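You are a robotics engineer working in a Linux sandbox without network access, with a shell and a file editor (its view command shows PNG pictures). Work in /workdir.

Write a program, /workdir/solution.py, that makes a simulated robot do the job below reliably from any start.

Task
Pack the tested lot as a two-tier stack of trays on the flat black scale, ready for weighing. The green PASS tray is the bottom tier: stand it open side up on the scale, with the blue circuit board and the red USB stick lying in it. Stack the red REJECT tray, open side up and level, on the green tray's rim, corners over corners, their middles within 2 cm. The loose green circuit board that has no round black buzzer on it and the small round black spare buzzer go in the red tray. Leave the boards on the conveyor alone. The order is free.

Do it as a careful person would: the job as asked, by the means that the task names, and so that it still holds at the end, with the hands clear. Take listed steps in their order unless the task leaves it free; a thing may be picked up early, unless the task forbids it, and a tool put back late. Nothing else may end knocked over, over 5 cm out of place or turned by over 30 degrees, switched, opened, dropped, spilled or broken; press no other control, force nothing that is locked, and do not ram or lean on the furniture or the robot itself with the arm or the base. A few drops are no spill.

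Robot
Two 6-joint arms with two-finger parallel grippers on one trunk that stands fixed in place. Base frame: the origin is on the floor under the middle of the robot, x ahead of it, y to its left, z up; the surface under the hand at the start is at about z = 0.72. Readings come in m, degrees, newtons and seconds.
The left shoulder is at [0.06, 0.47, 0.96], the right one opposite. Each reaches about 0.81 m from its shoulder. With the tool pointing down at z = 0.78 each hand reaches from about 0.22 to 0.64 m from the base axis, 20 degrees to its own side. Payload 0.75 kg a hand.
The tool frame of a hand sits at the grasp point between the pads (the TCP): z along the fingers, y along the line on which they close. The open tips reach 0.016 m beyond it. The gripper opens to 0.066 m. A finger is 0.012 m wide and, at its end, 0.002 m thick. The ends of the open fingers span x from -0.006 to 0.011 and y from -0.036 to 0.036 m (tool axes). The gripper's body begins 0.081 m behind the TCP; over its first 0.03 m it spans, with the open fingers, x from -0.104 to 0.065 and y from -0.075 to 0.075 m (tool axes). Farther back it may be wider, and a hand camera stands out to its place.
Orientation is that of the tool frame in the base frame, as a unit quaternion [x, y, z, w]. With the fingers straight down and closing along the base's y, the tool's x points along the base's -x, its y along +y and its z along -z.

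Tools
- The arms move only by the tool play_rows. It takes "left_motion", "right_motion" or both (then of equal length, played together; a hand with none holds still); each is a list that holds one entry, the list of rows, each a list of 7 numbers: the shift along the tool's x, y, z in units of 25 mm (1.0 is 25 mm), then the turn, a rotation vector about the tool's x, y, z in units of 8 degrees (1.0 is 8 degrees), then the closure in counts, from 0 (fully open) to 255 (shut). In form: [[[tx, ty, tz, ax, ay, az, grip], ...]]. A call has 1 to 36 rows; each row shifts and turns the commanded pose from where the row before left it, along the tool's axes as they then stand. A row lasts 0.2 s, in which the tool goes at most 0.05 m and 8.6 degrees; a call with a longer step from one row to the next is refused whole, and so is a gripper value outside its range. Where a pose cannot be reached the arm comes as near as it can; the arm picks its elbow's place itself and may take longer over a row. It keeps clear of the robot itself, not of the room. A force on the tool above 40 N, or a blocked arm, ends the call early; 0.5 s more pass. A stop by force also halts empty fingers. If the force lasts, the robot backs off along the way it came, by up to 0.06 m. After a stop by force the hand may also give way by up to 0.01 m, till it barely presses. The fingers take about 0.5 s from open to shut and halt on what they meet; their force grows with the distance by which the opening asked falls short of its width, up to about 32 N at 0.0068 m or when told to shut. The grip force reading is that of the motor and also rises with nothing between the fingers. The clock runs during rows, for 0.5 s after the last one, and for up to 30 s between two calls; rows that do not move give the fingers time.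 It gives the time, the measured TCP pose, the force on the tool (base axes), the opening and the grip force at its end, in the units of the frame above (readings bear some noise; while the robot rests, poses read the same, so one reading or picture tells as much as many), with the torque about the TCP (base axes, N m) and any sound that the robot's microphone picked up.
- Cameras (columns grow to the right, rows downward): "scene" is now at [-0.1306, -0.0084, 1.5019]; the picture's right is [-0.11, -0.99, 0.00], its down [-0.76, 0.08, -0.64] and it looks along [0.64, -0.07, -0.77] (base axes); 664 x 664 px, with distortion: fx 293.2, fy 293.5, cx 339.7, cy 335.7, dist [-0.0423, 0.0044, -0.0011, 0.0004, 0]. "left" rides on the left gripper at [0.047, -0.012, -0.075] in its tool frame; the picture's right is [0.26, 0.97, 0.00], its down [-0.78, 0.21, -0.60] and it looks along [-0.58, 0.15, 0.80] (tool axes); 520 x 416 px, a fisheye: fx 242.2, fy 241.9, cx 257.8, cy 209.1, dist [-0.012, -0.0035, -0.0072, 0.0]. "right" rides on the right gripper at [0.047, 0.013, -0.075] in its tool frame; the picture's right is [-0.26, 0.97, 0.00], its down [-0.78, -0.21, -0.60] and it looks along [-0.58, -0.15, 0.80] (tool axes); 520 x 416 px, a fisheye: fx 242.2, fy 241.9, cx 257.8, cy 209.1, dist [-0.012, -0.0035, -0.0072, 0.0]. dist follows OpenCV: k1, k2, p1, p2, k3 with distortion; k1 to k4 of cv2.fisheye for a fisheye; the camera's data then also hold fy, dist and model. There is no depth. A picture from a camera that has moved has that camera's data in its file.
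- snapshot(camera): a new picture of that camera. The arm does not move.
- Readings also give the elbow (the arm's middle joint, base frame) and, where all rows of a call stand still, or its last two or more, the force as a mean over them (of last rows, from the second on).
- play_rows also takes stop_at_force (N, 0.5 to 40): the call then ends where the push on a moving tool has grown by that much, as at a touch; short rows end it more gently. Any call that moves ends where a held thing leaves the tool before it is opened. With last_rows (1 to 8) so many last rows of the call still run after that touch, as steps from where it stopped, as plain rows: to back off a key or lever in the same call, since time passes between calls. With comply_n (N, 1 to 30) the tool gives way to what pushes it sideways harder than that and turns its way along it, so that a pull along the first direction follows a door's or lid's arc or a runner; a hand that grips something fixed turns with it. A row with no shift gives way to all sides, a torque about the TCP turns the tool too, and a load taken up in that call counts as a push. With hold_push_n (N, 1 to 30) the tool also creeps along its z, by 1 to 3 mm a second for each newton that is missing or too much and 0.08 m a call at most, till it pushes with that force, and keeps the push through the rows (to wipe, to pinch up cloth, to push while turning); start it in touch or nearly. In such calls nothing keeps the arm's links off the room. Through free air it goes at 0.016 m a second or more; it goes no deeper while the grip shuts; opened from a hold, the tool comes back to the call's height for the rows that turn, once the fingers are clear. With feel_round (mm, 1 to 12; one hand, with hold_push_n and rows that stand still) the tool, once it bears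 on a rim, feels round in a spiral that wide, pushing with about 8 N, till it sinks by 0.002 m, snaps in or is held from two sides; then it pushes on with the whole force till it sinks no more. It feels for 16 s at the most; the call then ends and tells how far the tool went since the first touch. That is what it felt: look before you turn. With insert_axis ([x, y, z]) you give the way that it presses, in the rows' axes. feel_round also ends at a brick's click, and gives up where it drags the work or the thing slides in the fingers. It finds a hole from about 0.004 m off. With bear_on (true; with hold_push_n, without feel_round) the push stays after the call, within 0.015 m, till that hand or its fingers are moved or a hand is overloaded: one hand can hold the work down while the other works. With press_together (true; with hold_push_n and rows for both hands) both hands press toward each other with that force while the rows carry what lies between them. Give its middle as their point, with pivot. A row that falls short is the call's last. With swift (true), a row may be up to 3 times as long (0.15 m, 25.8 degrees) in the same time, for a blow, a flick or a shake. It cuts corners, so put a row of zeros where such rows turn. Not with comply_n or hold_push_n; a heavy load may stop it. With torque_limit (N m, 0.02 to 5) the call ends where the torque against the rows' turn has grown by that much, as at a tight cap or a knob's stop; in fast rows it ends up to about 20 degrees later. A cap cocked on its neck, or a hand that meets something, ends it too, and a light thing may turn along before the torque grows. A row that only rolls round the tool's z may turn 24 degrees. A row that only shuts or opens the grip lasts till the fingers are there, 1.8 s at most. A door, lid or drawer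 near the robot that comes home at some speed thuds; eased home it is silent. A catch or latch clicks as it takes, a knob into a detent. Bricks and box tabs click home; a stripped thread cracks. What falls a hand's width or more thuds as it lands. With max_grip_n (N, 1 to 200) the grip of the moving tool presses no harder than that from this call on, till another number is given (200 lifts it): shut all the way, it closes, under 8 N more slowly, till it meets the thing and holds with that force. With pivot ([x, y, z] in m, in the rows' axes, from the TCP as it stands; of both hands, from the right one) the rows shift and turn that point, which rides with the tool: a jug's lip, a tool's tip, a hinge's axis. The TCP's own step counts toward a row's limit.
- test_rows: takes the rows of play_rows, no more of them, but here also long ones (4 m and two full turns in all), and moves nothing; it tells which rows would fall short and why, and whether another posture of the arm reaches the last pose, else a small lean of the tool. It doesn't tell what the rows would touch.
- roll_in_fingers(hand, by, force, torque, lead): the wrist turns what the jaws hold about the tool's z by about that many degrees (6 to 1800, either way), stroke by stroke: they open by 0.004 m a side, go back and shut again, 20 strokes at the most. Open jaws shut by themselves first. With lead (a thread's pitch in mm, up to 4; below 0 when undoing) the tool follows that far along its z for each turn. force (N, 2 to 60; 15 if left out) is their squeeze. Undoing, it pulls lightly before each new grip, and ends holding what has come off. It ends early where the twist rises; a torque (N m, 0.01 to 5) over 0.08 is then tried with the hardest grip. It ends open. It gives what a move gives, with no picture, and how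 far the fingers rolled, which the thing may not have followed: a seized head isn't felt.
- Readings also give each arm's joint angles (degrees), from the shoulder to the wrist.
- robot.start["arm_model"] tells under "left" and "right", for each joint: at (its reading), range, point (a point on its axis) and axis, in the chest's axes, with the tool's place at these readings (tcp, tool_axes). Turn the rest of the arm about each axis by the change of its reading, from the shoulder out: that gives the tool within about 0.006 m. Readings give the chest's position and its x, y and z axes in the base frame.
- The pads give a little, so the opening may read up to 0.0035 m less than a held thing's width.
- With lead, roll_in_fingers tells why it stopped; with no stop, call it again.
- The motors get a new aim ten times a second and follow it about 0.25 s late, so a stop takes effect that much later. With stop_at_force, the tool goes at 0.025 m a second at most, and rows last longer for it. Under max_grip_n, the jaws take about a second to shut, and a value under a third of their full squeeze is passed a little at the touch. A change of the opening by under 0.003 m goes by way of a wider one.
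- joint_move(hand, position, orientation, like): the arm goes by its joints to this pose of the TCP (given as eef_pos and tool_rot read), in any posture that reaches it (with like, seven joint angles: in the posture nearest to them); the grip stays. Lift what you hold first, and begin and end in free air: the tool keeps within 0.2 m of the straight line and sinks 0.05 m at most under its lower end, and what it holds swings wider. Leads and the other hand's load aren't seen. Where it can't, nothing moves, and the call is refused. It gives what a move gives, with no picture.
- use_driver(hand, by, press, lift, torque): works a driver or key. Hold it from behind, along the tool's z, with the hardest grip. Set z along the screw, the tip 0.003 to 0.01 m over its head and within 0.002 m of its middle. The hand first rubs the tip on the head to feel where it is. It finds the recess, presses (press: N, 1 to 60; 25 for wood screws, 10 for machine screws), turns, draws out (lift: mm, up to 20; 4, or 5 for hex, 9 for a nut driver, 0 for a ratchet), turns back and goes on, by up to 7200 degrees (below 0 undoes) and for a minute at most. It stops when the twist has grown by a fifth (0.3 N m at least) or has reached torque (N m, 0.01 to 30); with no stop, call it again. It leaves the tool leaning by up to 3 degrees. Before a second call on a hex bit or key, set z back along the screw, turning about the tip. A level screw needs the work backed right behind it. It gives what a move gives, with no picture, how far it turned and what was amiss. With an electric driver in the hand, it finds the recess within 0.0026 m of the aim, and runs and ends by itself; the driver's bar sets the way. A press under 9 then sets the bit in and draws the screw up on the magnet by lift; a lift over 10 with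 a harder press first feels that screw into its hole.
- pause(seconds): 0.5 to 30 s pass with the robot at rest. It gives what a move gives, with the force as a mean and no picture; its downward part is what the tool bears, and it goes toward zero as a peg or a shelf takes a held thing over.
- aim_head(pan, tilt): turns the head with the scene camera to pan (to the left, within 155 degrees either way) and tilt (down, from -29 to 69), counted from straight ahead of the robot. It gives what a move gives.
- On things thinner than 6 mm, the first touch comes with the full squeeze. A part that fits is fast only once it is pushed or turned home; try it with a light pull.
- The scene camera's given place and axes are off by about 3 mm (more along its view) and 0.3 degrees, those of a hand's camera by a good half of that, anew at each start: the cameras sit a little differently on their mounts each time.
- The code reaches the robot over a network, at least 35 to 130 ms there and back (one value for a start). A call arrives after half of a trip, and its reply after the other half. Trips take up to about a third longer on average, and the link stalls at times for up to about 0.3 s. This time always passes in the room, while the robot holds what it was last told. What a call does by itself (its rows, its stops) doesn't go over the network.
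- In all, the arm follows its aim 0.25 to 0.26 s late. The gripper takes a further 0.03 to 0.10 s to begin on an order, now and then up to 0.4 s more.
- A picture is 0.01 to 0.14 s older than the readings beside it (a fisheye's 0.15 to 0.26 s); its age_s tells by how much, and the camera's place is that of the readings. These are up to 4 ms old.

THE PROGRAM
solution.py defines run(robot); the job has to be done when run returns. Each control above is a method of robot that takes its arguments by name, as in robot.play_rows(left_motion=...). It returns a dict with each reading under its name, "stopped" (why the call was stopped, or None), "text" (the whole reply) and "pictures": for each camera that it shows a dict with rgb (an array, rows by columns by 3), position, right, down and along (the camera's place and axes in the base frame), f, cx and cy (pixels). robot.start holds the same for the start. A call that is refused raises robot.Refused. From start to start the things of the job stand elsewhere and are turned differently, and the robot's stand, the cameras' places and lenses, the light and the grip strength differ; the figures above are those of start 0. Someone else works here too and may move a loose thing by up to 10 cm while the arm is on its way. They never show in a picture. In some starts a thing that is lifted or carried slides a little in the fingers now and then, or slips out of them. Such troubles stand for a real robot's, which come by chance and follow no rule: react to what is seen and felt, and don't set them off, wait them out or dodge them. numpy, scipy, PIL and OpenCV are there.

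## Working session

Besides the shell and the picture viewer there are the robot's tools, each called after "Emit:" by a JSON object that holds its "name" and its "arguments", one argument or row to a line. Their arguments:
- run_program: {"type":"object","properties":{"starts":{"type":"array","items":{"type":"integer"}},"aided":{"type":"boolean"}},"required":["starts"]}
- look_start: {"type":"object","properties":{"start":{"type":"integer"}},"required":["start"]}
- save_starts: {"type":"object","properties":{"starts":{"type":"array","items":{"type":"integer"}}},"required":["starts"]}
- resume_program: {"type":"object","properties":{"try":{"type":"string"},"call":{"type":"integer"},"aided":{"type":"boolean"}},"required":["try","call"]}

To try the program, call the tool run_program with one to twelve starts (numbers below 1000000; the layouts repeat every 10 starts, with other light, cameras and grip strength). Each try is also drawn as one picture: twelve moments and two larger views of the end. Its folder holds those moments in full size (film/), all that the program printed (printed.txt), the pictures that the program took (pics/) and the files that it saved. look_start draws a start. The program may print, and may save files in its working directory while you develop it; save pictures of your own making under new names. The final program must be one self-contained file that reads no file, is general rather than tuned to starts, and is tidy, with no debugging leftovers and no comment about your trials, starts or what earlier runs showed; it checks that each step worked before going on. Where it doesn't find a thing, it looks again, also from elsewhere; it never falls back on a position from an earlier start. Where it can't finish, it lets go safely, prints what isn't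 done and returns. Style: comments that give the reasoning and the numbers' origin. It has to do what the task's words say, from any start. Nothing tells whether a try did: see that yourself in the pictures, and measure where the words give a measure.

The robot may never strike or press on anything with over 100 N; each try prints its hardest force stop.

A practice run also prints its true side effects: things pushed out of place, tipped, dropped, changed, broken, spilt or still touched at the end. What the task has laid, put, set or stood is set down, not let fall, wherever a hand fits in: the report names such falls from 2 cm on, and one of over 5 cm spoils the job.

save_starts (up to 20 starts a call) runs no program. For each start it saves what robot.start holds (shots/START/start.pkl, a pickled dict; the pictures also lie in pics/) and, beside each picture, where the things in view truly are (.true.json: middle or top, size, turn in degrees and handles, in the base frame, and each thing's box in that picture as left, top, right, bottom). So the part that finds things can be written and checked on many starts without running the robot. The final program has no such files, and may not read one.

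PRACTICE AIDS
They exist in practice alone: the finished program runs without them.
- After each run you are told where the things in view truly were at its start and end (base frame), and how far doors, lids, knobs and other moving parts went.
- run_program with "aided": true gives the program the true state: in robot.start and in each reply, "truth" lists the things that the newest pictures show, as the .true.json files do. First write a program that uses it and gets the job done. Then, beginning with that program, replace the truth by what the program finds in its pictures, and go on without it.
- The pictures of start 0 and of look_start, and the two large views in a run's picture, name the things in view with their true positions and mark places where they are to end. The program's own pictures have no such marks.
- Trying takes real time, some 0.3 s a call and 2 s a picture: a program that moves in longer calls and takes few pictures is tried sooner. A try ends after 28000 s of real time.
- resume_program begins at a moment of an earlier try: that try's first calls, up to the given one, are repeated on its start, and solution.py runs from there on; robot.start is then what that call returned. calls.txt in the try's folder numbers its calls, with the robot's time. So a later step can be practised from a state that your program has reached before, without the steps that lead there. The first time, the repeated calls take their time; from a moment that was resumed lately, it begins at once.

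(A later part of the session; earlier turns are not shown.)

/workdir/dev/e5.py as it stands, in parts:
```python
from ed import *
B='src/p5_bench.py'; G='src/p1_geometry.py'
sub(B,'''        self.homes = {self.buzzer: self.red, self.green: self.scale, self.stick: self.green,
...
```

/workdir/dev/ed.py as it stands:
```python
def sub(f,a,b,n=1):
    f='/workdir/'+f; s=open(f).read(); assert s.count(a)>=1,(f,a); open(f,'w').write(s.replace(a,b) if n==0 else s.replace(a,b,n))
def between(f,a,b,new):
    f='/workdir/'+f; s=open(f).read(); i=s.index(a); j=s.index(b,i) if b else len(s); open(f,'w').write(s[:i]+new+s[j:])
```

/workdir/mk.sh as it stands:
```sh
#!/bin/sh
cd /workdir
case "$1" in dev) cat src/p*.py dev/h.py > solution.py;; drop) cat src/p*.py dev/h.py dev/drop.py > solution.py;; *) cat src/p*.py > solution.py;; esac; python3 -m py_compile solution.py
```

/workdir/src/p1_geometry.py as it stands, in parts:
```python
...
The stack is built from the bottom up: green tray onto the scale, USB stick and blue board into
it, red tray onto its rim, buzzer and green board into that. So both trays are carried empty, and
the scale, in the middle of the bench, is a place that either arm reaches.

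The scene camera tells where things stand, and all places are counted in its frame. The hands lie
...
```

Emit:
{"name": "run_program", "arguments": {
  "starts": [122,123,114,128,129,130,131,135,136,137],
  "aided": true
}}

```text
start 122: the program ran to its end; ended at 467 s after 229 calls; force stops 0; side effects: none; picture: runs/032_start122/film.png
truly, at the start (base frame, m): pass tray middle [0.294, 0.134, 0.737], turned -89.0 degrees; kitchen scale pan top [0.378, -0.082, 0.738], turned -90.0 degrees; circuit board middle [0.457, 0.101, 0.727], turned 148.0 degrees; pass tray top [0.294, 0.134, 0.723], turned -89.0 degrees; usb stick middle [0.575, -0.283, 0.724], turned -105.0 degrees; reject tray middle [0.365, -0.406, 0.737], turned -90.0 degrees; circuit board without a buzzer middle [0.407, 0.346, 0.726], turned -90.0 degrees; reject tray top [0.365, -0.406, 0.723], turned -90.0 degrees; spare buzzer middle [0.565, -0.17, 0.725], turned -38.0 degrees; kitchen scale tare button middle [0.274, -0.137, 0.739], slid to -0.0 (shut 0.0, open 0.002); kitchen scale middle [0.36, -0.082, 0.729], turned -90.0 degrees; black stop button middle [0.55, 0.28, 0.779], slid to -0.0 (shut 0.0, open 0.005); number five board carrier middle [0.58, -0.032, 0.733], turned 0.0 degrees; right switch lead middle [0.724, -0.283, 0.853]; right cylinder cable middle [0.732, -0.241, 0.851]; green start button middle [0.55, 0.34, 0.779], slid to -0.0 (shut 0.0, open 0.005)
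truly, at the end (base frame, m): pass tray middle [0.373, -0.083, 0.755], turned -89.0 degrees; kitchen scale pan top [0.378, -0.082, 0.738], turned -90.0 degrees; pass tray top [0.373, -0.083, 0.741], turned -89.0 degrees; reject tray middle [0.375, -0.082, 0.79], turned 91.0 degrees; circuit board without a buzzer middle [0.375, -0.063, 0.783], turned -179.0 degrees; reject tray top [0.375, -0.082, 0.776], turned 91.0 degrees; spare buzzer middle [0.386, -0.122, 0.782], turned -67.0 degrees; station selector middle [0.55, 0.405, 0.784], turned to 60.0 degrees (shut 0.0, open 120.0); speed dial middle [0.55, 0.475, 0.784], turned to 60.0 degrees (shut 0.0, open 120.0); kitchen scale tare button middle [0.274, -0.137, 0.739], slid to -0.0 (shut 0.0, open 0.002); direction switch middle [0.55, 0.545, 0.784], turned to 90.0 degrees (shut 0.0, open 90.0); green start button middle [0.55, 0.34, 0.779], slid to -0.0 (shut 0.0, open 0.005); black stop button middle [0.55, 0.28, 0.779], slid to -0.0 (shut 0.0, open 0.005); kitchen scale middle [0.36, -0.082, 0.729], turned -90.0 degrees; red emergency stop middle [0.645, 0.285, 0.799], slid to 0.0 (shut 0.0, open 0.008); blue spot switch middle [0.645, 0.615, 0.784], turned to 90.0 degrees (shut 0.0, open 90.0)
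truly, parts that move: kitchen scale tare button slides from 0 (shut) to 2 (open) mm: -0 at the start, -0 to -0 on the way, -0 at the end; black stop button slides from 0 (shut) to 5 (open) mm: -0 at the start, -0 to -0 on the way, -0 at the end; green start button slides from 0 (shut) to 5 (open) mm: -0 at the start, -0 to -0 on the way, -0 at the end; speed dial turns from 0 (shut) to 120 (open) degrees: 60 at the start, 60 to 60 on the way, 60 at the end; station selector turns from 0 (shut) to 120 (open) degrees: 60 at the start, 60 to 60 on the way, 60 at the end; direction switch turns from 0 (shut) to 90 (open) degrees: 90 at the start, 90 to 90 on the way, 90 at the end; main switch turns from 0 (shut) to 90 (open) degrees: 90 at the start, 90 to 90 on the way, 90 at the end; red emergency stop slides from 0 (shut) to 8 (open) mm: 0 at the start, 0 to 0 on the way, 0 at the end

start 123: the program ran to its end; ended at 583 s after 278 calls; force stops 0; side effects: none; picture: runs/032_start123/film.png
truly, at the start (base frame, m): pass tray middle [0.294, 0.219, 0.737], turned 76.0 degrees; kitchen scale pan top [0.378, 0.023, 0.738], turned -90.0 degrees; circuit board middle [0.45, 0.228, 0.727], turned 155.0 degrees; pass tray top [0.294, 0.219, 0.723], turned 76.0 degrees; usb stick middle [0.375, -0.301, 0.724], turned 65.0 degrees; reject tray middle [0.3, -0.158, 0.737], turned -90.0 degrees; circuit board without a buzzer middle [0.392, 0.421, 0.726], turned -134.0 degrees; reject tray top [0.3, -0.158, 0.723], turned -90.0 degrees; spare buzzer middle [0.562, -0.117, 0.725], turned 47.0 degrees; kitchen scale middle [0.36, 0.023, 0.729], turned -90.0 degrees; kitchen scale tare button middle [0.274, -0.032, 0.739], slid to -0.0 (shut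 0.0, open 0.002); black stop button middle [0.55, 0.28, 0.779], slid to -0.0 (shut 0.0, open 0.005); green start button middle [0.55, 0.34, 0.779], slid to -0.0 (shut 0.0, open 0.005); station selector middle [0.55, 0.405, 0.784], turned to 60.0 degrees (shut 0.0, open 120.0); number five board carrier middle [0.58, 0.073, 0.733], turned 0.0 degrees; red emergency stop middle [0.645, 0.285, 0.799], slid to 0.0 (shut 0.0, open 0.008)
truly, at the end (base frame, m): pass tray middle [0.37, 0.013, 0.755], turned 91.0 degrees; kitchen scale pan top [0.378, 0.023, 0.738], turned -90.0 degrees; pass tray top [0.37, 0.013, 0.741], turned 91.0 degrees; usb stick middle [0.376, -0.029, 0.746], turned 1.0 degrees; reject tray middle [0.372, 0.015, 0.79], turned -89.0 degrees; circuit board without a buzzer middle [0.369, 0.041, 0.783], turned -179.0 degrees; reject tray top [0.372, 0.015, 0.776], turned -89.0 degrees; spare buzzer middle [0.385, -0.023, 0.782], turned -11.0 degrees; speed dial middle [0.55, 0.475, 0.784], turned to 60.0 degrees (shut 0.0, open 120.0); station selector middle [0.55, 0.405, 0.784], turned to 60.0 degrees (shut 0.0, open 120.0); direction switch middle [0.55, 0.545, 0.784], turned to 90.0 degrees (shut 0.0, open 90.0); green start button middle [0.55, 0.34, 0.779], slid to -0.0 (shut 0.0, open 0.005); black stop button middle [0.55, 0.28, 0.779], slid to -0.0 (shut 0.0, open 0.005); kitchen scale tare button middle [0.274, -0.032, 0.739], slid to -0.0 (shut 0.0, open 0.002); red emergency stop middle [0.645, 0.285, 0.799], slid to 0.0 (shut 0.0, open 0.008); blue spot switch middle [0.645, 0.615, 0.784], turned to 90.0 degrees (shut 0.0, open 90.0)
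truly, parts that move: kitchen scale tare button slides from 0 (shut) to 2 (open) mm: -0 at the start, -0 to -0 on the way, -0 at the end; black stop button slides from 0 (shut) to 5 (open) mm: -0 at the start, -0 to -0 on the way, -0 at the end; green start button slides from 0 (shut) to 5 (open) mm: -0 at the start, -0 to -0 on the way, -0 at the end; station selector turns from 0 (shut) to 120 (open) degrees: 60 at the start, 60 to 60 on the way, 60 at the end; red emergency stop slides from 0 (shut) to 8 (open) mm: 0 at the start, 0 to 0 on the way, 0 at the end; speed dial turns from 0 (shut) to 120 (open) degrees: 60 at the start, 60 to 60 on the way, 60 at the end; direction switch turns from 0 (shut) to 90 (open) degrees: 90 at the start, 90 to 90 on the way, 90 at the end; main switch turns from 0 (shut) to 90 (open) degrees: 90 at the start, 90 to 90 on the way, 90 at the end
Trying again, as a move was stopped in row 10 (left hand): the held thing left the tool; the commanded pose is now the measured one.
Trying again, as a move was stopped in row 10 (right hand): the held thing left the tool; the commanded pose is now the measured one.

start 114: the program ran to its end; ended at 465 s after 227 calls; force stops 0; side effects: none; picture: runs/032_start114/film.png
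truly, at the start (base frame, m): pass tray middle [0.38, 0.154, 0.737], turned -90.0 degrees; kitchen scale pan top [0.428, -0.046, 0.738], turned -90.0 degrees; circuit board middle [0.495, 0.171, 0.727], turned 0.0 degrees; pass tray top [0.38, 0.154, 0.723], turned -90.0 degrees; usb stick middle [0.571, -0.342, 0.724], turned 155.0 degrees; reject tray middle [0.36, -0.314, 0.737], turned -90.0 degrees; circuit board without a buzzer middle [0.414, 0.321, 0.726], turned 144.0 degrees; reject tray top [0.36, -0.314, 0.723], turned -90.0 degrees; kitchen scale middle [0.41, -0.046, 0.729], turned -90.0 degrees; kitchen scale tare button middle [0.324, -0.101, 0.739], slid to -0.0 (shut 0.0, open 0.002); black stop button middle [0.6, 0.33, 0.779], slid to -0.0 (shut 0.0, open 0.005); number five board carrier middle [0.63, 0.004, 0.733], turned 0.0 degrees; green start button middle [0.6, 0.39, 0.779], slid to -0.0 (shut 0.0, open 0.005); red emergency stop middle [0.695, 0.335, 0.799], slid to 0.0 (shut 0.0, open 0.008); station selector middle [0.6, 0.455, 0.784], turned to 60.0 degrees (shut 0.0, open 120.0); left second amplifier lead middle [0.791, 0.133, 0.846]
truly, at the end (base frame, m): pass tray middle [0.417, -0.051, 0.755], turned -91.0 degrees; kitchen scale pan top [0.428, -0.046, 0.738], turned -90.0 degrees; pass tray top [0.417, -0.051, 0.741], turned -91.0 degrees; reject tray middle [0.418, -0.05, 0.79], turned -90.0 degrees; circuit board without a buzzer middle [0.419, -0.031, 0.783], turned 179.0 degrees; reject tray top [0.418, -0.05, 0.776], turned -90.0 degrees; spare buzzer middle [0.434, -0.086, 0.782], turned -179.0 degrees; station selector middle [0.6, 0.455, 0.784], turned to 60.0 degrees (shut 0.0, open 120.0); kitchen scale tare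 button middle [0.324, -0.101, 0.739], slid to -0.0 (shut 0.0, open 0.002); green start button middle [0.6, 0.39, 0.779], slid to -0.0 (shut 0.0, open 0.005); speed dial middle [0.6, 0.525, 0.784], turned to 60.0 degrees (shut 0.0, open 120.0); black stop button middle [0.6, 0.33, 0.779], slid to -0.0 (shut 0.0, open 0.005); direction switch middle [0.6, 0.595, 0.784], turned to 90.0 degrees (shut 0.0, open 90.0); kitchen scale middle [0.41, -0.046, 0.729], turned -90.0 degrees
truly, parts that move: kitchen scale tare button slides from 0 (shut) to 2 (open) mm: -0 at the start, -0 to -0 on the way, -0 at the end; black stop button slides from 0 (shut) to 5 (open) mm: -0 at the start, -0 to -0 on the way, -0 at the end; green start button slides from 0 (shut) to 5 (open) mm: -0 at the start, -0 to -0 on the way, -0 at the end; red emergency stop slides from 0 (shut) to 8 (open) mm: 0 at the start, 0 to 0 on the way, 0 at the end; station selector turns from 0 (shut) to 120 (open) degrees: 60 at the start, 60 to 60 on the way, 60 at the end; speed dial turns from 0 (shut) to 120 (open) degrees: 60 at the start, 60 to 60 on the way, 60 at the end; direction switch turns from 0 (shut) to 90 (open) degrees: 90 at the start, 90 to 90 on the way, 90 at the end; main switch turns from 0 (shut) to 90 (open) degrees: 90 at the start, 90 to 90 on the way, 90 at the end

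start 128: the program ran to its end; ended at 541 s after 248 calls; force stops 0; side effects: none; picture: runs/032_start128/film.png
truly, at the start (base frame, m): pass tray middle [0.298, 0.158, 0.737], turned 100.0 degrees; kitchen scale pan top [0.407, -0.05, 0.738], turned -90.0 degrees; circuit board middle [0.483, 0.155, 0.727], turned 113.0 degrees; pass tray top [0.298, 0.158, 0.723], turned 100.0 degrees; usb stick middle [0.465, -0.292, 0.724], turned -174.0 degrees; reject tray middle [0.299, -0.365, 0.737], turned -90.0 degrees; circuit board without a buzzer middle [0.455, 0.359, 0.726], turned -85.0 degrees; reject tray top [0.299, -0.365, 0.723], turned -90.0 degrees; spare buzzer middle [0.537, -0.135, 0.725], turned 171.0 degrees; kitchen scale tare button middle [0.303, -0.105, 0.739], slid to -0.0 (shut 0.0, open 0.002); kitchen scale middle [0.389, -0.05, 0.729], turned -90.0 degrees; black stop button middle [0.55, 0.28, 0.779], slid to -0.0 (shut 0.0, open 0.005); green start button middle [0.55, 0.34, 0.779], slid to -0.0 (shut 0.0, open 0.005); number five board carrier middle [0.609, 0.0, 0.733], turned 0.0 degrees; station selector middle [0.55, 0.405, 0.784], turned to 60.0 degrees (shut 0.0, open 120.0); right cylinder cable middle [0.732, -0.241, 0.851]
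truly, at the end (base frame, m): pass tray middle [0.401, -0.051, 0.755], turned 89.0 degrees; kitchen scale pan top [0.407, -0.05, 0.738], turned -90.0 degrees; pass tray top [0.401, -0.051, 0.741], turned 89.0 degrees; reject tray middle [0.4, -0.05, 0.79], turned -91.0 degrees; circuit board without a buzzer middle [0.402, -0.032, 0.783], turned 180.0 degrees; reject tray top [0.4, -0.05, 0.776], turned -91.0 degrees; spare buzzer middle [0.418, -0.093, 0.782], turned 171.0 degrees; speed dial middle [0.55, 0.475, 0.784], turned to 60.0 degrees (shut 0.0, open 120.0); station selector middle [0.55, 0.405, 0.784], turned to 60.0 degrees (shut 0.0, open 120.0); direction switch middle [0.55, 0.545, 0.784], turned to 90.0 degrees (shut 0.0, open 90.0); green start button middle [0.55, 0.34, 0.779], slid to -0.0 (shut 0.0, open 0.005); black stop button middle [0.55, 0.28, 0.779], slid to -0.0 (shut 0.0, open 0.005); kitchen scale tare button middle [0.303, -0.105, 0.739], slid to -0.0 (shut 0.0, open 0.002); red emergency stop middle [0.645, 0.285, 0.799], slid to 0.0 (shut 0.0, open 0.008); blue spot switch middle [0.645, 0.615, 0.784], turned to 90.0 degrees (shut 0.0, open 90.0); kitchen scale middle [0.389, -0.05, 0.729], turned -90.0 degrees
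truly, parts that move: kitchen scale tare button slides from 0 (shut) to 2 (open) mm: -0 at the start, -0 to -0 on the way, -0 at the end; black stop button slides from 0 (shut) to 5 (open) mm: -0 at the start, -0 to -0 on the way, -0 at the end; green start button slides from 0 (shut) to 5 (open) mm: -0 at the start, -0 to -0 on the way, -0 at the end; station selector turns from 0 (shut) to 120 (open) degrees: 60 at the start, 60 to 60 on the way, 60 at the end; speed dial turns from 0 (shut) to 120 (open) degrees: 60 at the start, 60 to 60 on the way, 60 at the end; direction switch turns from 0 (shut) to 90 (open) degrees: 90 at the start, 90 to 90 on the way, 90 at the end; main switch turns from 0 (shut) to 90 (open) degrees: 90 at the start, 90 to 90 on the way, 90 at the end; red emergency stop slides from 0 (shut) to 8 (open) mm: 0 at the start, 0 to 0 on the way, 0 at the end
Trying again, as a move was stopped in row 25 (right hand): the held thing left the tool; the commanded pose is now the measured one.

start 129: the program ran to its end; ended at 449 s after 228 calls; force stops 0; side effects: none; picture: runs/032_start129/film.png
truly, at the start (base frame, m): pass tray middle [0.347, 0.221, 0.737], turned -107.0 degrees; kitchen scale pan top [0.395, 0.0, 0.738], turned -90.0 degrees; circuit board middle [0.597, 0.196, 0.727], turned -129.0 degrees; pass tray top [0.347, 0.221, 0.723], turned -107.0 degrees; usb stick middle [0.568, -0.347, 0.724], turned 168.0 degrees; reject tray middle [0.36, -0.296, 0.737], turned -90.0 degrees; circuit board without a buzzer middle [0.477, 0.331, 0.726], turned 7.0 degrees; reject tray top [0.36, -0.296, 0.723], turned -90.0 degrees; spare buzzer middle [0.401, -0.111, 0.725], turned 0.0 degrees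; black stop button middle [0.6, 0.33, 0.779], slid to -0.0 (shut 0.0, open 0.005); green start button middle [0.6, 0.39, 0.779], slid to -0.0 (shut 0.0, open 0.005); kitchen scale tare button middle [0.291, -0.055, 0.739], slid to -0.0 (shut 0.0, open 0.002); kitchen scale middle [0.377, 0.0, 0.729], turned -90.0 degrees; red emergency stop middle [0.695, 0.335, 0.799], slid to 0.0 (shut 0.0, open 0.008); station selector middle [0.6, 0.455, 0.784], turned to 60.0 degrees (shut 0.0, open 120.0); number five board carrier middle [0.597, 0.05, 0.733], turned 0.0 degrees
truly, at the end (base frame, m): pass tray middle [0.394, -0.003, 0.755], turned -90.0 degrees; kitchen scale pan top [0.395, 0.0, 0.738], turned -90.0 degrees; pass tray top [0.394, -0.003, 0.741], turned -90.0 degrees; reject tray middle [0.394, -0.004, 0.79], turned -90.0 degrees; circuit board without a buzzer middle [0.395, 0.017, 0.783], turned 0.0 degrees; reject tray top [0.394, -0.004, 0.776], turned -90.0 degrees; spare buzzer middle [0.407, -0.044, 0.782], turned -26.0 degrees; station selector middle [0.6, 0.455, 0.784], turned to 60.0 degrees (shut 0.0, open 120.0); green start button middle [0.6, 0.39, 0.779], slid to -0.0 (shut 0.0, open 0.005); speed dial middle [0.6, 0.525, 0.784], turned to 60.0 degrees (shut 0.0, open 120.0); black stop button middle [0.6, 0.33, 0.779], slid to -0.0 (shut 0.0, open 0.005); direction switch middle [0.6, 0.595, 0.784], turned to 90.0 degrees (shut 0.0, open 90.0); kitchen scale tare button middle [0.291, -0.055, 0.739], slid to -0.0 (shut 0.0, open 0.002); red emergency stop middle [0.695, 0.335, 0.799], slid to 0.0 (shut 0.0, open 0.008)
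truly, parts that move: black stop button slides from 0 (shut) to 5 (open) mm: -0 at the start, -0 to -0 on the way, -0 at the end; green start button slides from 0 (shut) to 5 (open) mm: -0 at the start, -0 to -0 on the way, -0 at the end; kitchen scale tare button slides from 0 (shut) to 2 (open) mm: -0 at the start, -0 to -0 on the way, -0 at the end; red emergency stop slides from 0 (shut) to 8 (open) mm: 0 at the start, 0 to 0 on the way, 0 at the end; station selector turns from 0 (shut) to 120 (open) degrees: 60 at the start, 60 to 60 on the way, 60 at the end; speed dial turns from 0 (shut) to 120 (open) degrees: 60 at the start, 60 to 60 on the way, 60 at the end; direction switch turns from 0 (shut) to 90 (open) degrees: 90 at the start, 90 to 90 on the way, 90 at the end; main switch turns from 0 (shut) to 90 (open) degrees: 90 at the start, 90 to 90 on the way, 90 at the end

start 130: the program ran to its end; ended at 434 s after 219 calls; force stops 0; side effects: none; picture: runs/032_start130/film.png
truly, at the start (base frame, m): pass tray middle [0.38, 0.102, 0.737], turned -90.0 degrees; kitchen scale pan top [0.428, -0.098, 0.738], turned -90.0 degrees; circuit board middle [0.546, 0.141, 0.727], turned -89.0 degrees; pass tray top [0.38, 0.102, 0.723], turned -90.0 degrees; usb stick middle [0.474, -0.226, 0.724], turned 5.0 degrees; reject tray middle [0.378, -0.402, 0.737], turned -90.0 degrees; circuit board without a buzzer middle [0.337, 0.368, 0.726], turned -82.0 degrees; reject tray top [0.378, -0.402, 0.723], turned -90.0 degrees; spare buzzer middle [0.612, -0.239, 0.725], turned -11.0 degrees; kitchen scale tare button middle [0.324, -0.153, 0.739], slid to -0.0 (shut 0.0, open 0.002); kitchen scale middle [0.41, -0.098, 0.729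], turned -90.0 degrees; number five board carrier middle [0.63, -0.048, 0.733], turned 0.0 degrees; right switch lead middle [0.774, -0.233, 0.853]; right cylinder cable middle [0.782, -0.191, 0.851]; black stop button middle [0.6, 0.33, 0.779], slid to -0.0 (shut 0.0, open 0.005)
truly, at the end (base frame, m): pass tray middle [0.425, -0.095, 0.755], turned -87.0 degrees; kitchen scale pan top [0.428, -0.098, 0.738], turned -90.0 degrees; pass tray top [0.425, -0.095, 0.741], turned -87.0 degrees; reject tray middle [0.426, -0.093, 0.79], turned 93.0 degrees; circuit board without a buzzer middle [0.427, -0.072, 0.783], turned 3.0 degrees; reject tray top [0.426, -0.093, 0.776], turned 93.0 degrees; spare buzzer middle [0.444, -0.13, 0.782], turned -39.0 degrees; kitchen scale tare button middle [0.324, -0.153, 0.739], slid to -0.0 (shut 0.0, open 0.002); station selector middle [0.6, 0.455, 0.784], turned to 60.0 degrees (shut 0.0, open 120.0); green start button middle [0.6, 0.39, 0.779], slid to -0.0 (shut 0.0, open 0.005); speed dial middle [0.6, 0.525, 0.784], turned to 60.0 degrees (shut 0.0, open 120.0); black stop button middle [0.6, 0.33, 0.779], slid to -0.0 (shut 0.0, open 0.005); direction switch middle [0.6, 0.595, 0.784], turned to 90.0 degrees (shut 0.0, open 90.0); kitchen scale middle [0.41, -0.098, 0.729], turned -90.0 degrees; red emergency stop middle [0.695, 0.335, 0.799], slid to 0.0 (shut 0.0, open 0.008)
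truly, parts that move: kitchen scale tare button slides from 0 (shut) to 2 (open) mm: -0 at the start, -0 to -0 on the way, -0 at the end; black stop button slides from 0 (shut) to 5 (open) mm: -0 at the start, -0 to -0 on the way, -0 at the end; station selector turns from 0 (shut) to 120 (open) degrees: 60 at the start, 60 to 60 on the way, 60 at the end; green start button slides from 0 (shut) to 5 (open) mm: -0 at the start, -0 to -0 on the way, -0 at the end; speed dial turns from 0 (shut) to 120 (open) degrees: 60 at the start, 60 to 60 on the way, 60 at the end; direction switch turns from 0 (shut) to 90 (open) degrees: 90 at the start, 90 to 90 on the way, 90 at the end; main switch turns from 0 (shut) to 90 (open) degrees: 90 at the start, 90 to 90 on the way, 90 at the end; red emergency stop slides from 0 (shut) to 8 (open) mm: 0 at the start, 0 to 0 on the way, 0 at the end

start 131: the program ran to its end; ended at 481 s after 227 calls; force stops 0; side effects: none; picture: runs/032_start131/film.png
truly, at the start (base frame, m): pass tray middle [0.354, 0.275, 0.737], turned -91.0 degrees; kitchen scale pan top [0.428, 0.056, 0.738], turned -90.0 degrees; circuit board middle [0.486, 0.192, 0.727], turned 86.0 degrees; pass tray top [0.354, 0.275, 0.723], turned -91.0 degrees; usb stick middle [0.46, -0.325, 0.724], turned -70.0 degrees; reject tray middle [0.35, -0.175, 0.737], turned -90.0 degrees; circuit board without a buzzer middle [0.341, 0.479, 0.726], turned 156.0 degrees; reject tray top [0.35, -0.175, 0.723], turned -90.0 degrees; spare buzzer middle [0.465, -0.251, 0.725], turned -47.0 degrees; kitchen scale tare button middle [0.324, 0.001, 0.739], slid to -0.0 (shut 0.0, open 0.002); kitchen scale middle [0.41, 0.056, 0.729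], turned -90.0 degrees; black stop button middle [0.6, 0.33, 0.779], slid to -0.0 (shut 0.0, open 0.005); green start button middle [0.6, 0.39, 0.779], slid to -0.0 (shut 0.0, open 0.005); red emergency stop middle [0.695, 0.335, 0.799], slid to 0.0 (shut 0.0, open 0.008); station selector middle [0.6, 0.455, 0.784], turned to 60.0 degrees (shut 0.0, open 120.0); number five board carrier middle [0.63, 0.106, 0.733], turned 0.0 degrees
truly, at the end (base frame, m): pass tray middle [0.422, 0.054, 0.755], turned -90.0 degrees; kitchen scale pan top [0.428, 0.056, 0.738], turned -90.0 degrees; pass tray top [0.422, 0.054, 0.741], turned -90.0 degrees; usb stick middle [0.418, 0.016, 0.746], turned 0.0 degrees; reject tray middle [0.422, 0.056, 0.79], turned -90.0 degrees; circuit board without a buzzer middle [0.421, 0.071, 0.783], turned 179.0 degrees; reject tray top [0.422, 0.056, 0.776], turned -90.0 degrees; spare buzzer middle [0.415, 0.013, 0.782], turned -18.0 degrees; station selector middle [0.6, 0.455, 0.784], turned to 60.0 degrees (shut 0.0, open 120.0); green start button middle [0.6, 0.39, 0.779], slid to -0.0 (shut 0.0, open 0.005); speed dial middle [0.6, 0.525, 0.784], turned to 60.0 degrees (shut 0.0, open 120.0); black stop button middle [0.6, 0.33, 0.779], slid to -0.0 (shut 0.0, open 0.005); direction switch middle [0.6, 0.595, 0.784], turned to 90.0 degrees (shut 0.0, open 90.0); kitchen scale tare button middle [0.324, 0.001, 0.739], slid to -0.0 (shut 0.0, open 0.002)
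truly, parts that move: kitchen scale tare button slides from 0 (shut) to 2 (open) mm: -0 at the start, -0 to -0 on the way, -0 at the end; black stop button slides from 0 (shut) to 5 (open) mm: -0 at the start, -0 to -0 on the way, -0 at the end; green start button slides from 0 (shut) to 5 (open) mm: -0 at the start, -0 to -0 on the way, -0 at the end; red emergency stop slides from 0 (shut) to 8 (open) mm: 0 at the start, 0 to 0 on the way, 0 at the end; station selector turns from 0 (shut) to 120 (open) degrees: 60 at the start, 60 to 60 on the way, 60 at the end; speed dial turns from 0 (shut) to 120 (open) degrees: 60 at the start, 60 to 60 on the way, 60 at the end; direction switch turns from 0 (shut) to 90 (open) degrees: 90 at the start, 90 to 90 on the way, 90 at the end; main switch turns from 0 (shut) to 90 (open) degrees: 90 at the start, 90 to 90 on the way, 90 at the end

start 135: the program ran to its end; ended at 530 s after 265 calls; force stops 0; side effects: none; picture: runs/032_start135/film.png
truly, at the start (base frame, m): pass tray middle [0.304, 0.098, 0.737], turned -175.0 degrees; kitchen scale pan top [0.378, -0.09, 0.738], turned -90.0 degrees; circuit board middle [0.526, 0.157, 0.727], turned 91.0 degrees; pass tray top [0.304, 0.098, 0.723], turned -175.0 degrees; usb stick middle [0.496, -0.336, 0.724], turned -40.0 degrees; reject tray middle [0.331, -0.336, 0.737], turned -90.0 degrees; circuit board without a buzzer middle [0.305, 0.235, 0.726], turned -52.0 degrees; reject tray top [0.331, -0.336, 0.723], turned -90.0 degrees; spare buzzer middle [0.45, -0.24, 0.725], turned 177.0 degrees; kitchen scale middle [0.36, -0.09, 0.729], turned -90.0 degrees; kitchen scale tare button middle [0.274, -0.145, 0.739], slid to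 -0.0 (shut 0.0, open 0.002); right switch lead middle [0.724, -0.233, 0.853]; right cylinder cable middle [0.732, -0.191, 0.851]; number five board carrier middle [0.58, -0.04, 0.733], turned 0.0 degrees; right fibre loop middle [0.74, -0.29, 0.829]; black stop button middle [0.55, 0.33, 0.779], slid to -0.0 (shut 0.0, open 0.005)
truly, at the end (base frame, m): pass tray middle [0.372, -0.089, 0.755], turned -90.0 degrees; kitchen scale pan top [0.378, -0.09, 0.738], turned -90.0 degrees; pass tray top [0.372, -0.089, 0.741], turned -90.0 degrees; reject tray middle [0.373, -0.088, 0.79], turned -90.0 degrees; circuit board without a buzzer middle [0.372, -0.068, 0.783], turned -1.0 degrees; reject tray top [0.373, -0.088, 0.776], turned -90.0 degrees; spare buzzer middle [0.359, -0.13, 0.782], turned -153.0 degrees; station selector middle [0.55, 0.455, 0.784], turned to 60.0 degrees (shut 0.0, open 120.0); green start button middle [0.55, 0.39, 0.779], slid to -0.0 (shut 0.0, open 0.005); speed dial middle [0.55, 0.525, 0.784], turned to 60.0 degrees (shut 0.0, open 120.0); kitchen scale tare button middle [0.274, -0.145, 0.739], slid to -0.0 (shut 0.0, open 0.002); black stop button middle [0.55, 0.33, 0.779], slid to -0.0 (shut 0.0, open 0.005); kitchen scale middle [0.36, -0.09, 0.729], turned -90.0 degrees; main switch middle [0.55, 0.665, 0.784], turned to 90.0 degrees (shut 0.0, open 90.0); red emergency stop middle [0.645, 0.335, 0.799], slid to 0.0 (shut 0.0, open 0.008)
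truly, parts that move: kitchen scale tare button slides from 0 (shut) to 2 (open) mm: -0 at the start, -0 to -0 on the way, -0 at the end; black stop button slides from 0 (shut) to 5 (open) mm: -0 at the start, -0 to -0 on the way, -0 at the end; station selector turns from 0 (shut) to 120 (open) degrees: 60 at the start, 60 to 60 on the way, 60 at the end; green start button slides from 0 (shut) to 5 (open) mm: -0 at the start, -0 to -0 on the way, -0 at the end; speed dial turns from 0 (shut) to 120 (open) degrees: 60 at the start, 60 to 60 on the way, 60 at the end; main switch turns from 0 (shut) to 90 (open) degrees: 90 at the start, 90 to 90 on the way, 90 at the end; red emergency stop slides from 0 (shut) to 8 (open) mm: 0 at the start, 0 to 0 on the way, 0 at the end; direction switch turns from 0 (shut) to 90 (open) degrees: 90 at the start, 90 to 90 on the way, 90 at the end
Trying again, as a move was stopped in row 10 (left hand): the held thing left the tool; the commanded pose is now the measured one.

start 136: the program ran to its end; ended at 441 s after 212 calls; force stops 0; side effects: none; picture: runs/032_start136/film.png
truly, at the start (base frame, m): pass tray middle [0.383, 0.231, 0.737], turned 100.0 degrees; kitchen scale pan top [0.428, 0.041, 0.738], turned -90.0 degrees; circuit board middle [0.546, 0.221, 0.727], turned 145.0 degrees; pass tray top [0.383, 0.231, 0.723], turned 100.0 degrees; usb stick middle [0.52, -0.351, 0.724], turned -8.0 degrees; reject tray middle [0.377, -0.272, 0.737], turned -90.0 degrees; circuit board without a buzzer middle [0.473, 0.396, 0.726], turned -7.0 degrees; reject tray top [0.377, -0.272, 0.723], turned -90.0 degrees; spare buzzer middle [0.526, -0.144, 0.725], turned 100.0 degrees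; black stop button middle [0.6, 0.33, 0.779], slid to -0.0 (shut 0.0, open 0.005); green start button middle [0.6, 0.39, 0.779], slid to -0.0 (shut 0.0, open 0.005); kitchen scale tare button middle [0.324, -0.014, 0.739], slid to -0.0 (shut 0.0, open 0.002); kitchen scale middle [0.41, 0.041, 0.729], turned -90.0 degrees; station selector middle [0.6, 0.455, 0.784], turned to 60.0 degrees (shut 0.0, open 120.0); red emergency stop middle [0.695, 0.335, 0.799], slid to 0.0 (shut 0.0, open 0.008); number five board carrier middle [0.63, 0.091, 0.733], turned 0.0 degrees
truly, at the end (base frame, m): pass tray middle [0.423, 0.038, 0.755], turned 91.0 degrees; kitchen scale pan top [0.428, 0.041, 0.738], turned -90.0 degrees; pass tray top [0.423, 0.038, 0.741], turned 91.0 degrees; reject tray middle [0.422, 0.039, 0.79], turned -89.0 degrees; circuit board without a buzzer middle [0.426, 0.059, 0.783], turned 1.0 degrees; reject tray top [0.422, 0.039, 0.776], turned -89.0 degrees; spare buzzer middle [0.413, -0.002, 0.782], turned 130.0 degrees; station selector middle [0.6, 0.455, 0.784], turned to 60.0 degrees (shut 0.0, open 120.0); green start button middle [0.6, 0.39, 0.779], slid to -0.0 (shut 0.0, open 0.005); speed dial middle [0.6, 0.525, 0.784], turned to 60.0 degrees (shut 0.0, open 120.0); black stop button middle [0.6, 0.33, 0.779], slid to -0.0 (shut 0.0, open 0.005); direction switch middle [0.6, 0.595, 0.784], turned to 90.0 degrees (shut 0.0, open 90.0); kitchen scale tare button middle [0.324, -0.014, 0.739], slid to -0.0 (shut 0.0, open 0.002); red emergency stop middle [0.695, 0.335, 0.799], slid to 0.0 (shut 0.0, open 0.008)
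truly, parts that move: black stop button slides from 0 (shut) to 5 (open) mm: -0 at the start, -0 to -0 on the way, -0 at the end; green start button slides from 0 (shut) to 5 (open) mm: -0 at the start, -0 to -0 on the way, -0 at the end; kitchen scale tare button slides from 0 (shut) to 2 (open) mm: -0 at the start, -0 to -0 on the way, -0 at the end; station selector turns from 0 (shut) to 120 (open) degrees: 60 at the start, 60 to 60 on the way, 60 at the end; red emergency stop slides from 0 (shut) to 8 (open) mm: 0 at the start, 0 to 0 on the way, 0 at the end; speed dial turns from 0 (shut) to 120 (open) degrees: 60 at the start, 60 to 60 on the way, 60 at the end; direction switch turns from 0 (shut) to 90 (open) degrees: 90 at the start, 90 to 90 on the way, 90 at the end; main switch turns from 0 (shut) to 90 (open) degrees: 90 at the start, 90 to 90 on the way, 90 at the end

start 137: the program ran to its end; ended at 443 s after 229 calls; force stops 0; side effects: none; picture: runs/032_start137/film.png
truly, at the start (base frame, m): pass tray middle [0.363, 0.213, 0.737], turned -174.0 degrees; kitchen scale pan top [0.378, -0.116, 0.738], turned -90.0 degrees; circuit board middle [0.468, 0.099, 0.727], turned 90.0 degrees; pass tray top [0.363, 0.213, 0.723], turned -174.0 degrees; usb stick middle [0.514, -0.249, 0.724], turned -29.0 degrees; reject tray middle [0.346, -0.367, 0.737], turned -90.0 degrees; circuit board without a buzzer middle [0.368, 0.357, 0.726], turned 174.0 degrees; reject tray top [0.346, -0.367, 0.723], turned -90.0 degrees; spare buzzer middle [0.462, -0.26, 0.725], turned 29.0 degrees; kitchen scale tare button middle [0.274, -0.171, 0.739], slid to -0.0 (shut 0.0, open 0.002); kitchen scale middle [0.36, -0.116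, 0.729], turned -90.0 degrees; black stop button middle [0.55, 0.28, 0.779], slid to -0.0 (shut 0.0, open 0.005); number five board carrier middle [0.58, -0.066, 0.733], turned 0.0 degrees; green start button middle [0.55, 0.34, 0.779], slid to -0.0 (shut 0.0, open 0.005); right switch lead middle [0.724, -0.283, 0.853]; right cylinder cable middle [0.732, -0.241, 0.851]
truly, at the end (base frame, m): pass tray middle [0.371, -0.114, 0.755], turned 90.0 degrees; kitchen scale pan top [0.378, -0.116, 0.738], turned -90.0 degrees; pass tray top [0.371, -0.114, 0.741], turned 90.0 degrees; reject tray middle [0.37, -0.114, 0.79], turned 89.0 degrees; circuit board without a buzzer middle [0.375, -0.099, 0.783], turned 180.0 degrees; reject tray top [0.37, -0.114, 0.776], turned 89.0 degrees; spare buzzer middle [0.361, -0.157, 0.782], turned 60.0 degrees; station selector middle [0.55, 0.405, 0.784], turned to 60.0 degrees (shut 0.0, open 120.0); speed dial middle [0.55, 0.475, 0.784], turned to 60.0 degrees (shut 0.0, open 120.0); kitchen scale tare button middle [0.274, -0.171, 0.739], slid to -0.0 (shut 0.0, open 0.002); green start button middle [0.55, 0.34, 0.779], slid to -0.0 (shut 0.0, open 0.005); direction switch middle [0.55, 0.545, 0.784], turned to 90.0 degrees (shut 0.0, open 90.0); black stop button middle [0.55, 0.28, 0.779], slid to -0.0 (shut 0.0, open 0.005); kitchen scale middle [0.36, -0.116, 0.729], turned -90.0 degrees; red emergency stop middle [0.645, 0.285, 0.799], slid to 0.0 (shut 0.0, open 0.008); blue spot switch middle [0.645, 0.615, 0.784], turned to 90.0 degrees (shut 0.0, open 90.0)
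truly, parts that move: kitchen scale tare button slides from 0 (shut) to 2 (open) mm: -0 at the start, -0 to -0 on the way, -0 at the end; black stop button slides from 0 (shut) to 5 (open) mm: -0 at the start, -0 to -0 on the way, -0 at the end; green start button slides from 0 (shut) to 5 (open) mm: -0 at the start, -0 to -0 on the way, -0 at the end; station selector turns from 0 (shut) to 120 (open) degrees: 60 at the start, 60 to 60 on the way, 60 at the end; speed dial turns from 0 (shut) to 120 (open) degrees: 60 at the start, 60 to 60 on the way, 60 at the end; direction switch turns from 0 (shut) to 90 (open) degrees: 90 at the start, 90 to 90 on the way, 90 at the end; red emergency stop slides from 0 (shut) to 8 (open) mm: 0 at the start, 0 to 0 on the way, 0 at the end; right near clamp jaw slides from 0 (shut) to 60 (open) mm: 0.3 at the start, 0.3 to 0.3 on the way, 0.3 at the end
```

```bash
cd /workdir && for d in runs/032_*; do echo "== $d"; grep "TROUBLE\|SOUND\|TRUE MOVE\|END" $d/log.txt | cut -c1-420; done
```

```text
== runs/032_start114
[79] TRUE MOVE usb stick [19. 76.  0.] tilt 0
[227] END cpu 88 t 464.4 | buzzer [ 36.  16.   4. -89.] tilt 0 | green tray [ 7. -5. 18. 89.] tilt 0 | USB stick [ 41.3 -18.3   4.  -90. ] tilt 0 | blue board [-23.   -1.4   4.   -1. ] tilt 0 | red tray [-1.  1. 35.  1.] tilt 0 | green board [-19.   1.   4.  -1.] tilt 0
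== runs/032_start122
[229] END cpu 79 t 467.2 | buzzer [-40.2 -10.3   4.   22. ] tilt 0 | green tray [ 13.  -1.  18. -89.] tilt 0 | USB stick [ 46.9  -5.8   4.  -90. ] tilt 0 | blue board [-14.    0.2   4.    0. ] tilt 0 | red tray [-1.  2. 35.  0.] tilt 0 | green board [19.  -0.3  4.   0. ] tilt 0
== runs/032_start123
[92] TROUBLE a move was stopped in row 10 (left hand): the held thing left the tool; the commanded pose is now the measured one
[156] TROUBLE a move was stopped in row 10 (right hand): the held thing left the tool; the commanded pose is now the measured one
[235] TRUE MOVE reject tray [-1. -3.  0.] tilt 0
[278] END cpu 110 t 583.2 | buzzer [38.2 12.3  4.  78. ] tilt 0 | green tray [ 10. -10.  18. -89.] tilt 0 | USB stick [-40.1  -6.3   4.  -90. ] tilt 0 | blue board [23.9 -3.4  4.  -1. ] tilt 0 | red tray [ 2. -2. 35.  0.] tilt 0 | green board [-26.   -2.5   4.    0. ] tilt 0
== runs/032_start128
[68] TRUE MOVE pass tray [2. 2. 0.] tilt 0
[122] TROUBLE a move was stopped in row 25 (right hand): the held thing left the tool; the commanded pose is now the measured one
[248] END cpu 97 t 541.2 | buzzer [42.7 18.7  4.  82. ] tilt 0 | green tray [12. -1. 18. 89.] tilt 0 | USB stick [-43.9  -4.8   4.  -90. ] tilt 0 | blue board [17.   1.3  4.  -1. ] tilt 0 | red tray [ 1.  1. 35.  0.] tilt 0 | green board [-18.    1.7   4.    1. ] tilt 0
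== runs/032_start129
[13] TRUE MOVE pass tray [ 35. -25.   0.] tilt 0
[228] END cpu 83 t 449.3 | buzzer [40. 13.  4. 64.] tilt 0 | green tray [ 17.  -3.  18. -90.] tilt 0 | USB stick [ 43.   2.   4. -90.] tilt 0 | blue board [-18.   1.   4.   0.] tilt 0 | red tray [ 1.  0. 35.  0.] tilt 0 | green board [-21.   1.   4.   0.] tilt 0
== runs/032_start130
[219] END cpu 76 t 433.8 | buzzer [-37.9 -16.    4.   48. ] tilt 0 | green tray [ 15.   3.  18. -87.] tilt 0 | USB stick [ 42.8  14.8   4.  -88. ] tilt 0 | blue board [-20.   1.   4.  -1.] tilt 0 | red tray [-1.9  1.1 35.   0. ] tilt 0 | green board [20.9 -2.1  4.   0. ] tilt 0
== runs/032_start131
[106] TRUE MOVE pass tray [ 2. -2.  0.] tilt 0
[106] TRUE MOVE usb stick [ 2. -2.  0.] tilt 0
[227] END cpu 86 t 480.9 | buzzer [43. -7.  4. 72.] tilt 0 | green tray [ 12.  -2.  18. -90.] tilt 0 | USB stick [ 38.  -4.   4. -90.] tilt 0 | blue board [-22.   1.   4.   0.] tilt 0 | red tray [-2.  0. 35.  0.] tilt 0 | green board [-15.  -1.   4.  -1.] tilt 0
== runs/032_start135
[19] TROUBLE a move was stopped in row 10 (left hand): the held thing left the tool; the commanded pose is now the measured one
[265] END cpu 115 t 529.8 | buzzer [ 42. -14.   4. -63.] tilt 0 | green tray [ 12.   1.  18. -90.] tilt 0 | USB stick [41. -9.  4. 89.] tilt 0 | blue board [-22.   2.   4.  -1.] tilt 0 | red tray [-1.  1. 35.  0.] tilt 0 | green board [-20.  -1.   4.  -1.] tilt 0
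== runs/032_start136
[212] END cpu 85 t 440.5 | buzzer [40.8 -9.7  4.  39. ] tilt 0 | green tray [ 13.  -3.  18. -89.] tilt 0 | USB stick [-45.8  13.8   4.  -89. ] tilt 0 | blue board [19.   1.7  4.   0. ] tilt 0 | red tray [ 1.  1. 35.  0.] tilt 0 | green board [-19.9   4.3   4.    0. ] tilt 0
== runs/032_start137
[188] TRUE MOVE circuit board without a buzzer [-13.  55.   0.] tilt 0
[229] END cpu 83 t 443.1 | buzzer [-43.2   8.2   4.  -29. ] tilt 0 | green tray [ 11.   2.  18. -90.] tilt 0 | USB stick [-44.   8.   4. -85.] tilt 0 | blue board [23.  0.  4.  0.] tilt 0 | red tray [ 0.  1. 35. -1.] tilt 0 | green board [15.1 -4.7  4.   1. ] tilt 0
```

```bash
cd /workdir/dev && python3 - <<'E'
from ed import *
sub('src/p1_geometry.py','''it, red tray onto its rim, buzzer and green board into that. So both trays are carried empty, and
the scale, in the middle of the bench, is a place that either arm reaches.
''','''it, red tray onto its rim, buzzer and green board into that. So the trays are carried empty, and
the scale, in the middle of the bench, is a place that either arm reaches. Only a part that lies
on the scale, or that the stack would hide, is packed beforehand.
''')
E
cd .. && ./mk.sh && awk 'length>120{print FILENAME": "FNR": "length}' solution.py; grep -n -i "start[0-9 ]\|trial\|earlier\|debug\|open(\|pickle\|truth\|print(" solution.py; python3 -m pyflakes solution.py 2>&1 | head; wc -l solution.py; md5sum solution.py; cp solution.py dev/final_v2.py
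```

```text
131:        start = self.normals @ eye + self.offsets
731:    """Fractions of a way that is length steps long. They start and end gently, and as the middle
768:        start = robot.start
913:        """Lower the hand to start over goal, and on in steps till it is held up, or is at goal
1303:    """Hand poses that carry a thing from start to over end; None if the arm cannot follow them.
1321:        path = line(start @ grip, path[0], 12 * MM) + path[1:]
1704:                print("Trying again, as %s." % trouble)
1716:        print("Not done: putting the %s %s the %s." % (thing.name, where, job.bench.homes[thing].name))
python3.13: No module named pyflakes
1716 solution.py
6e5216db397417553ac0347c59293421  solution.py
```

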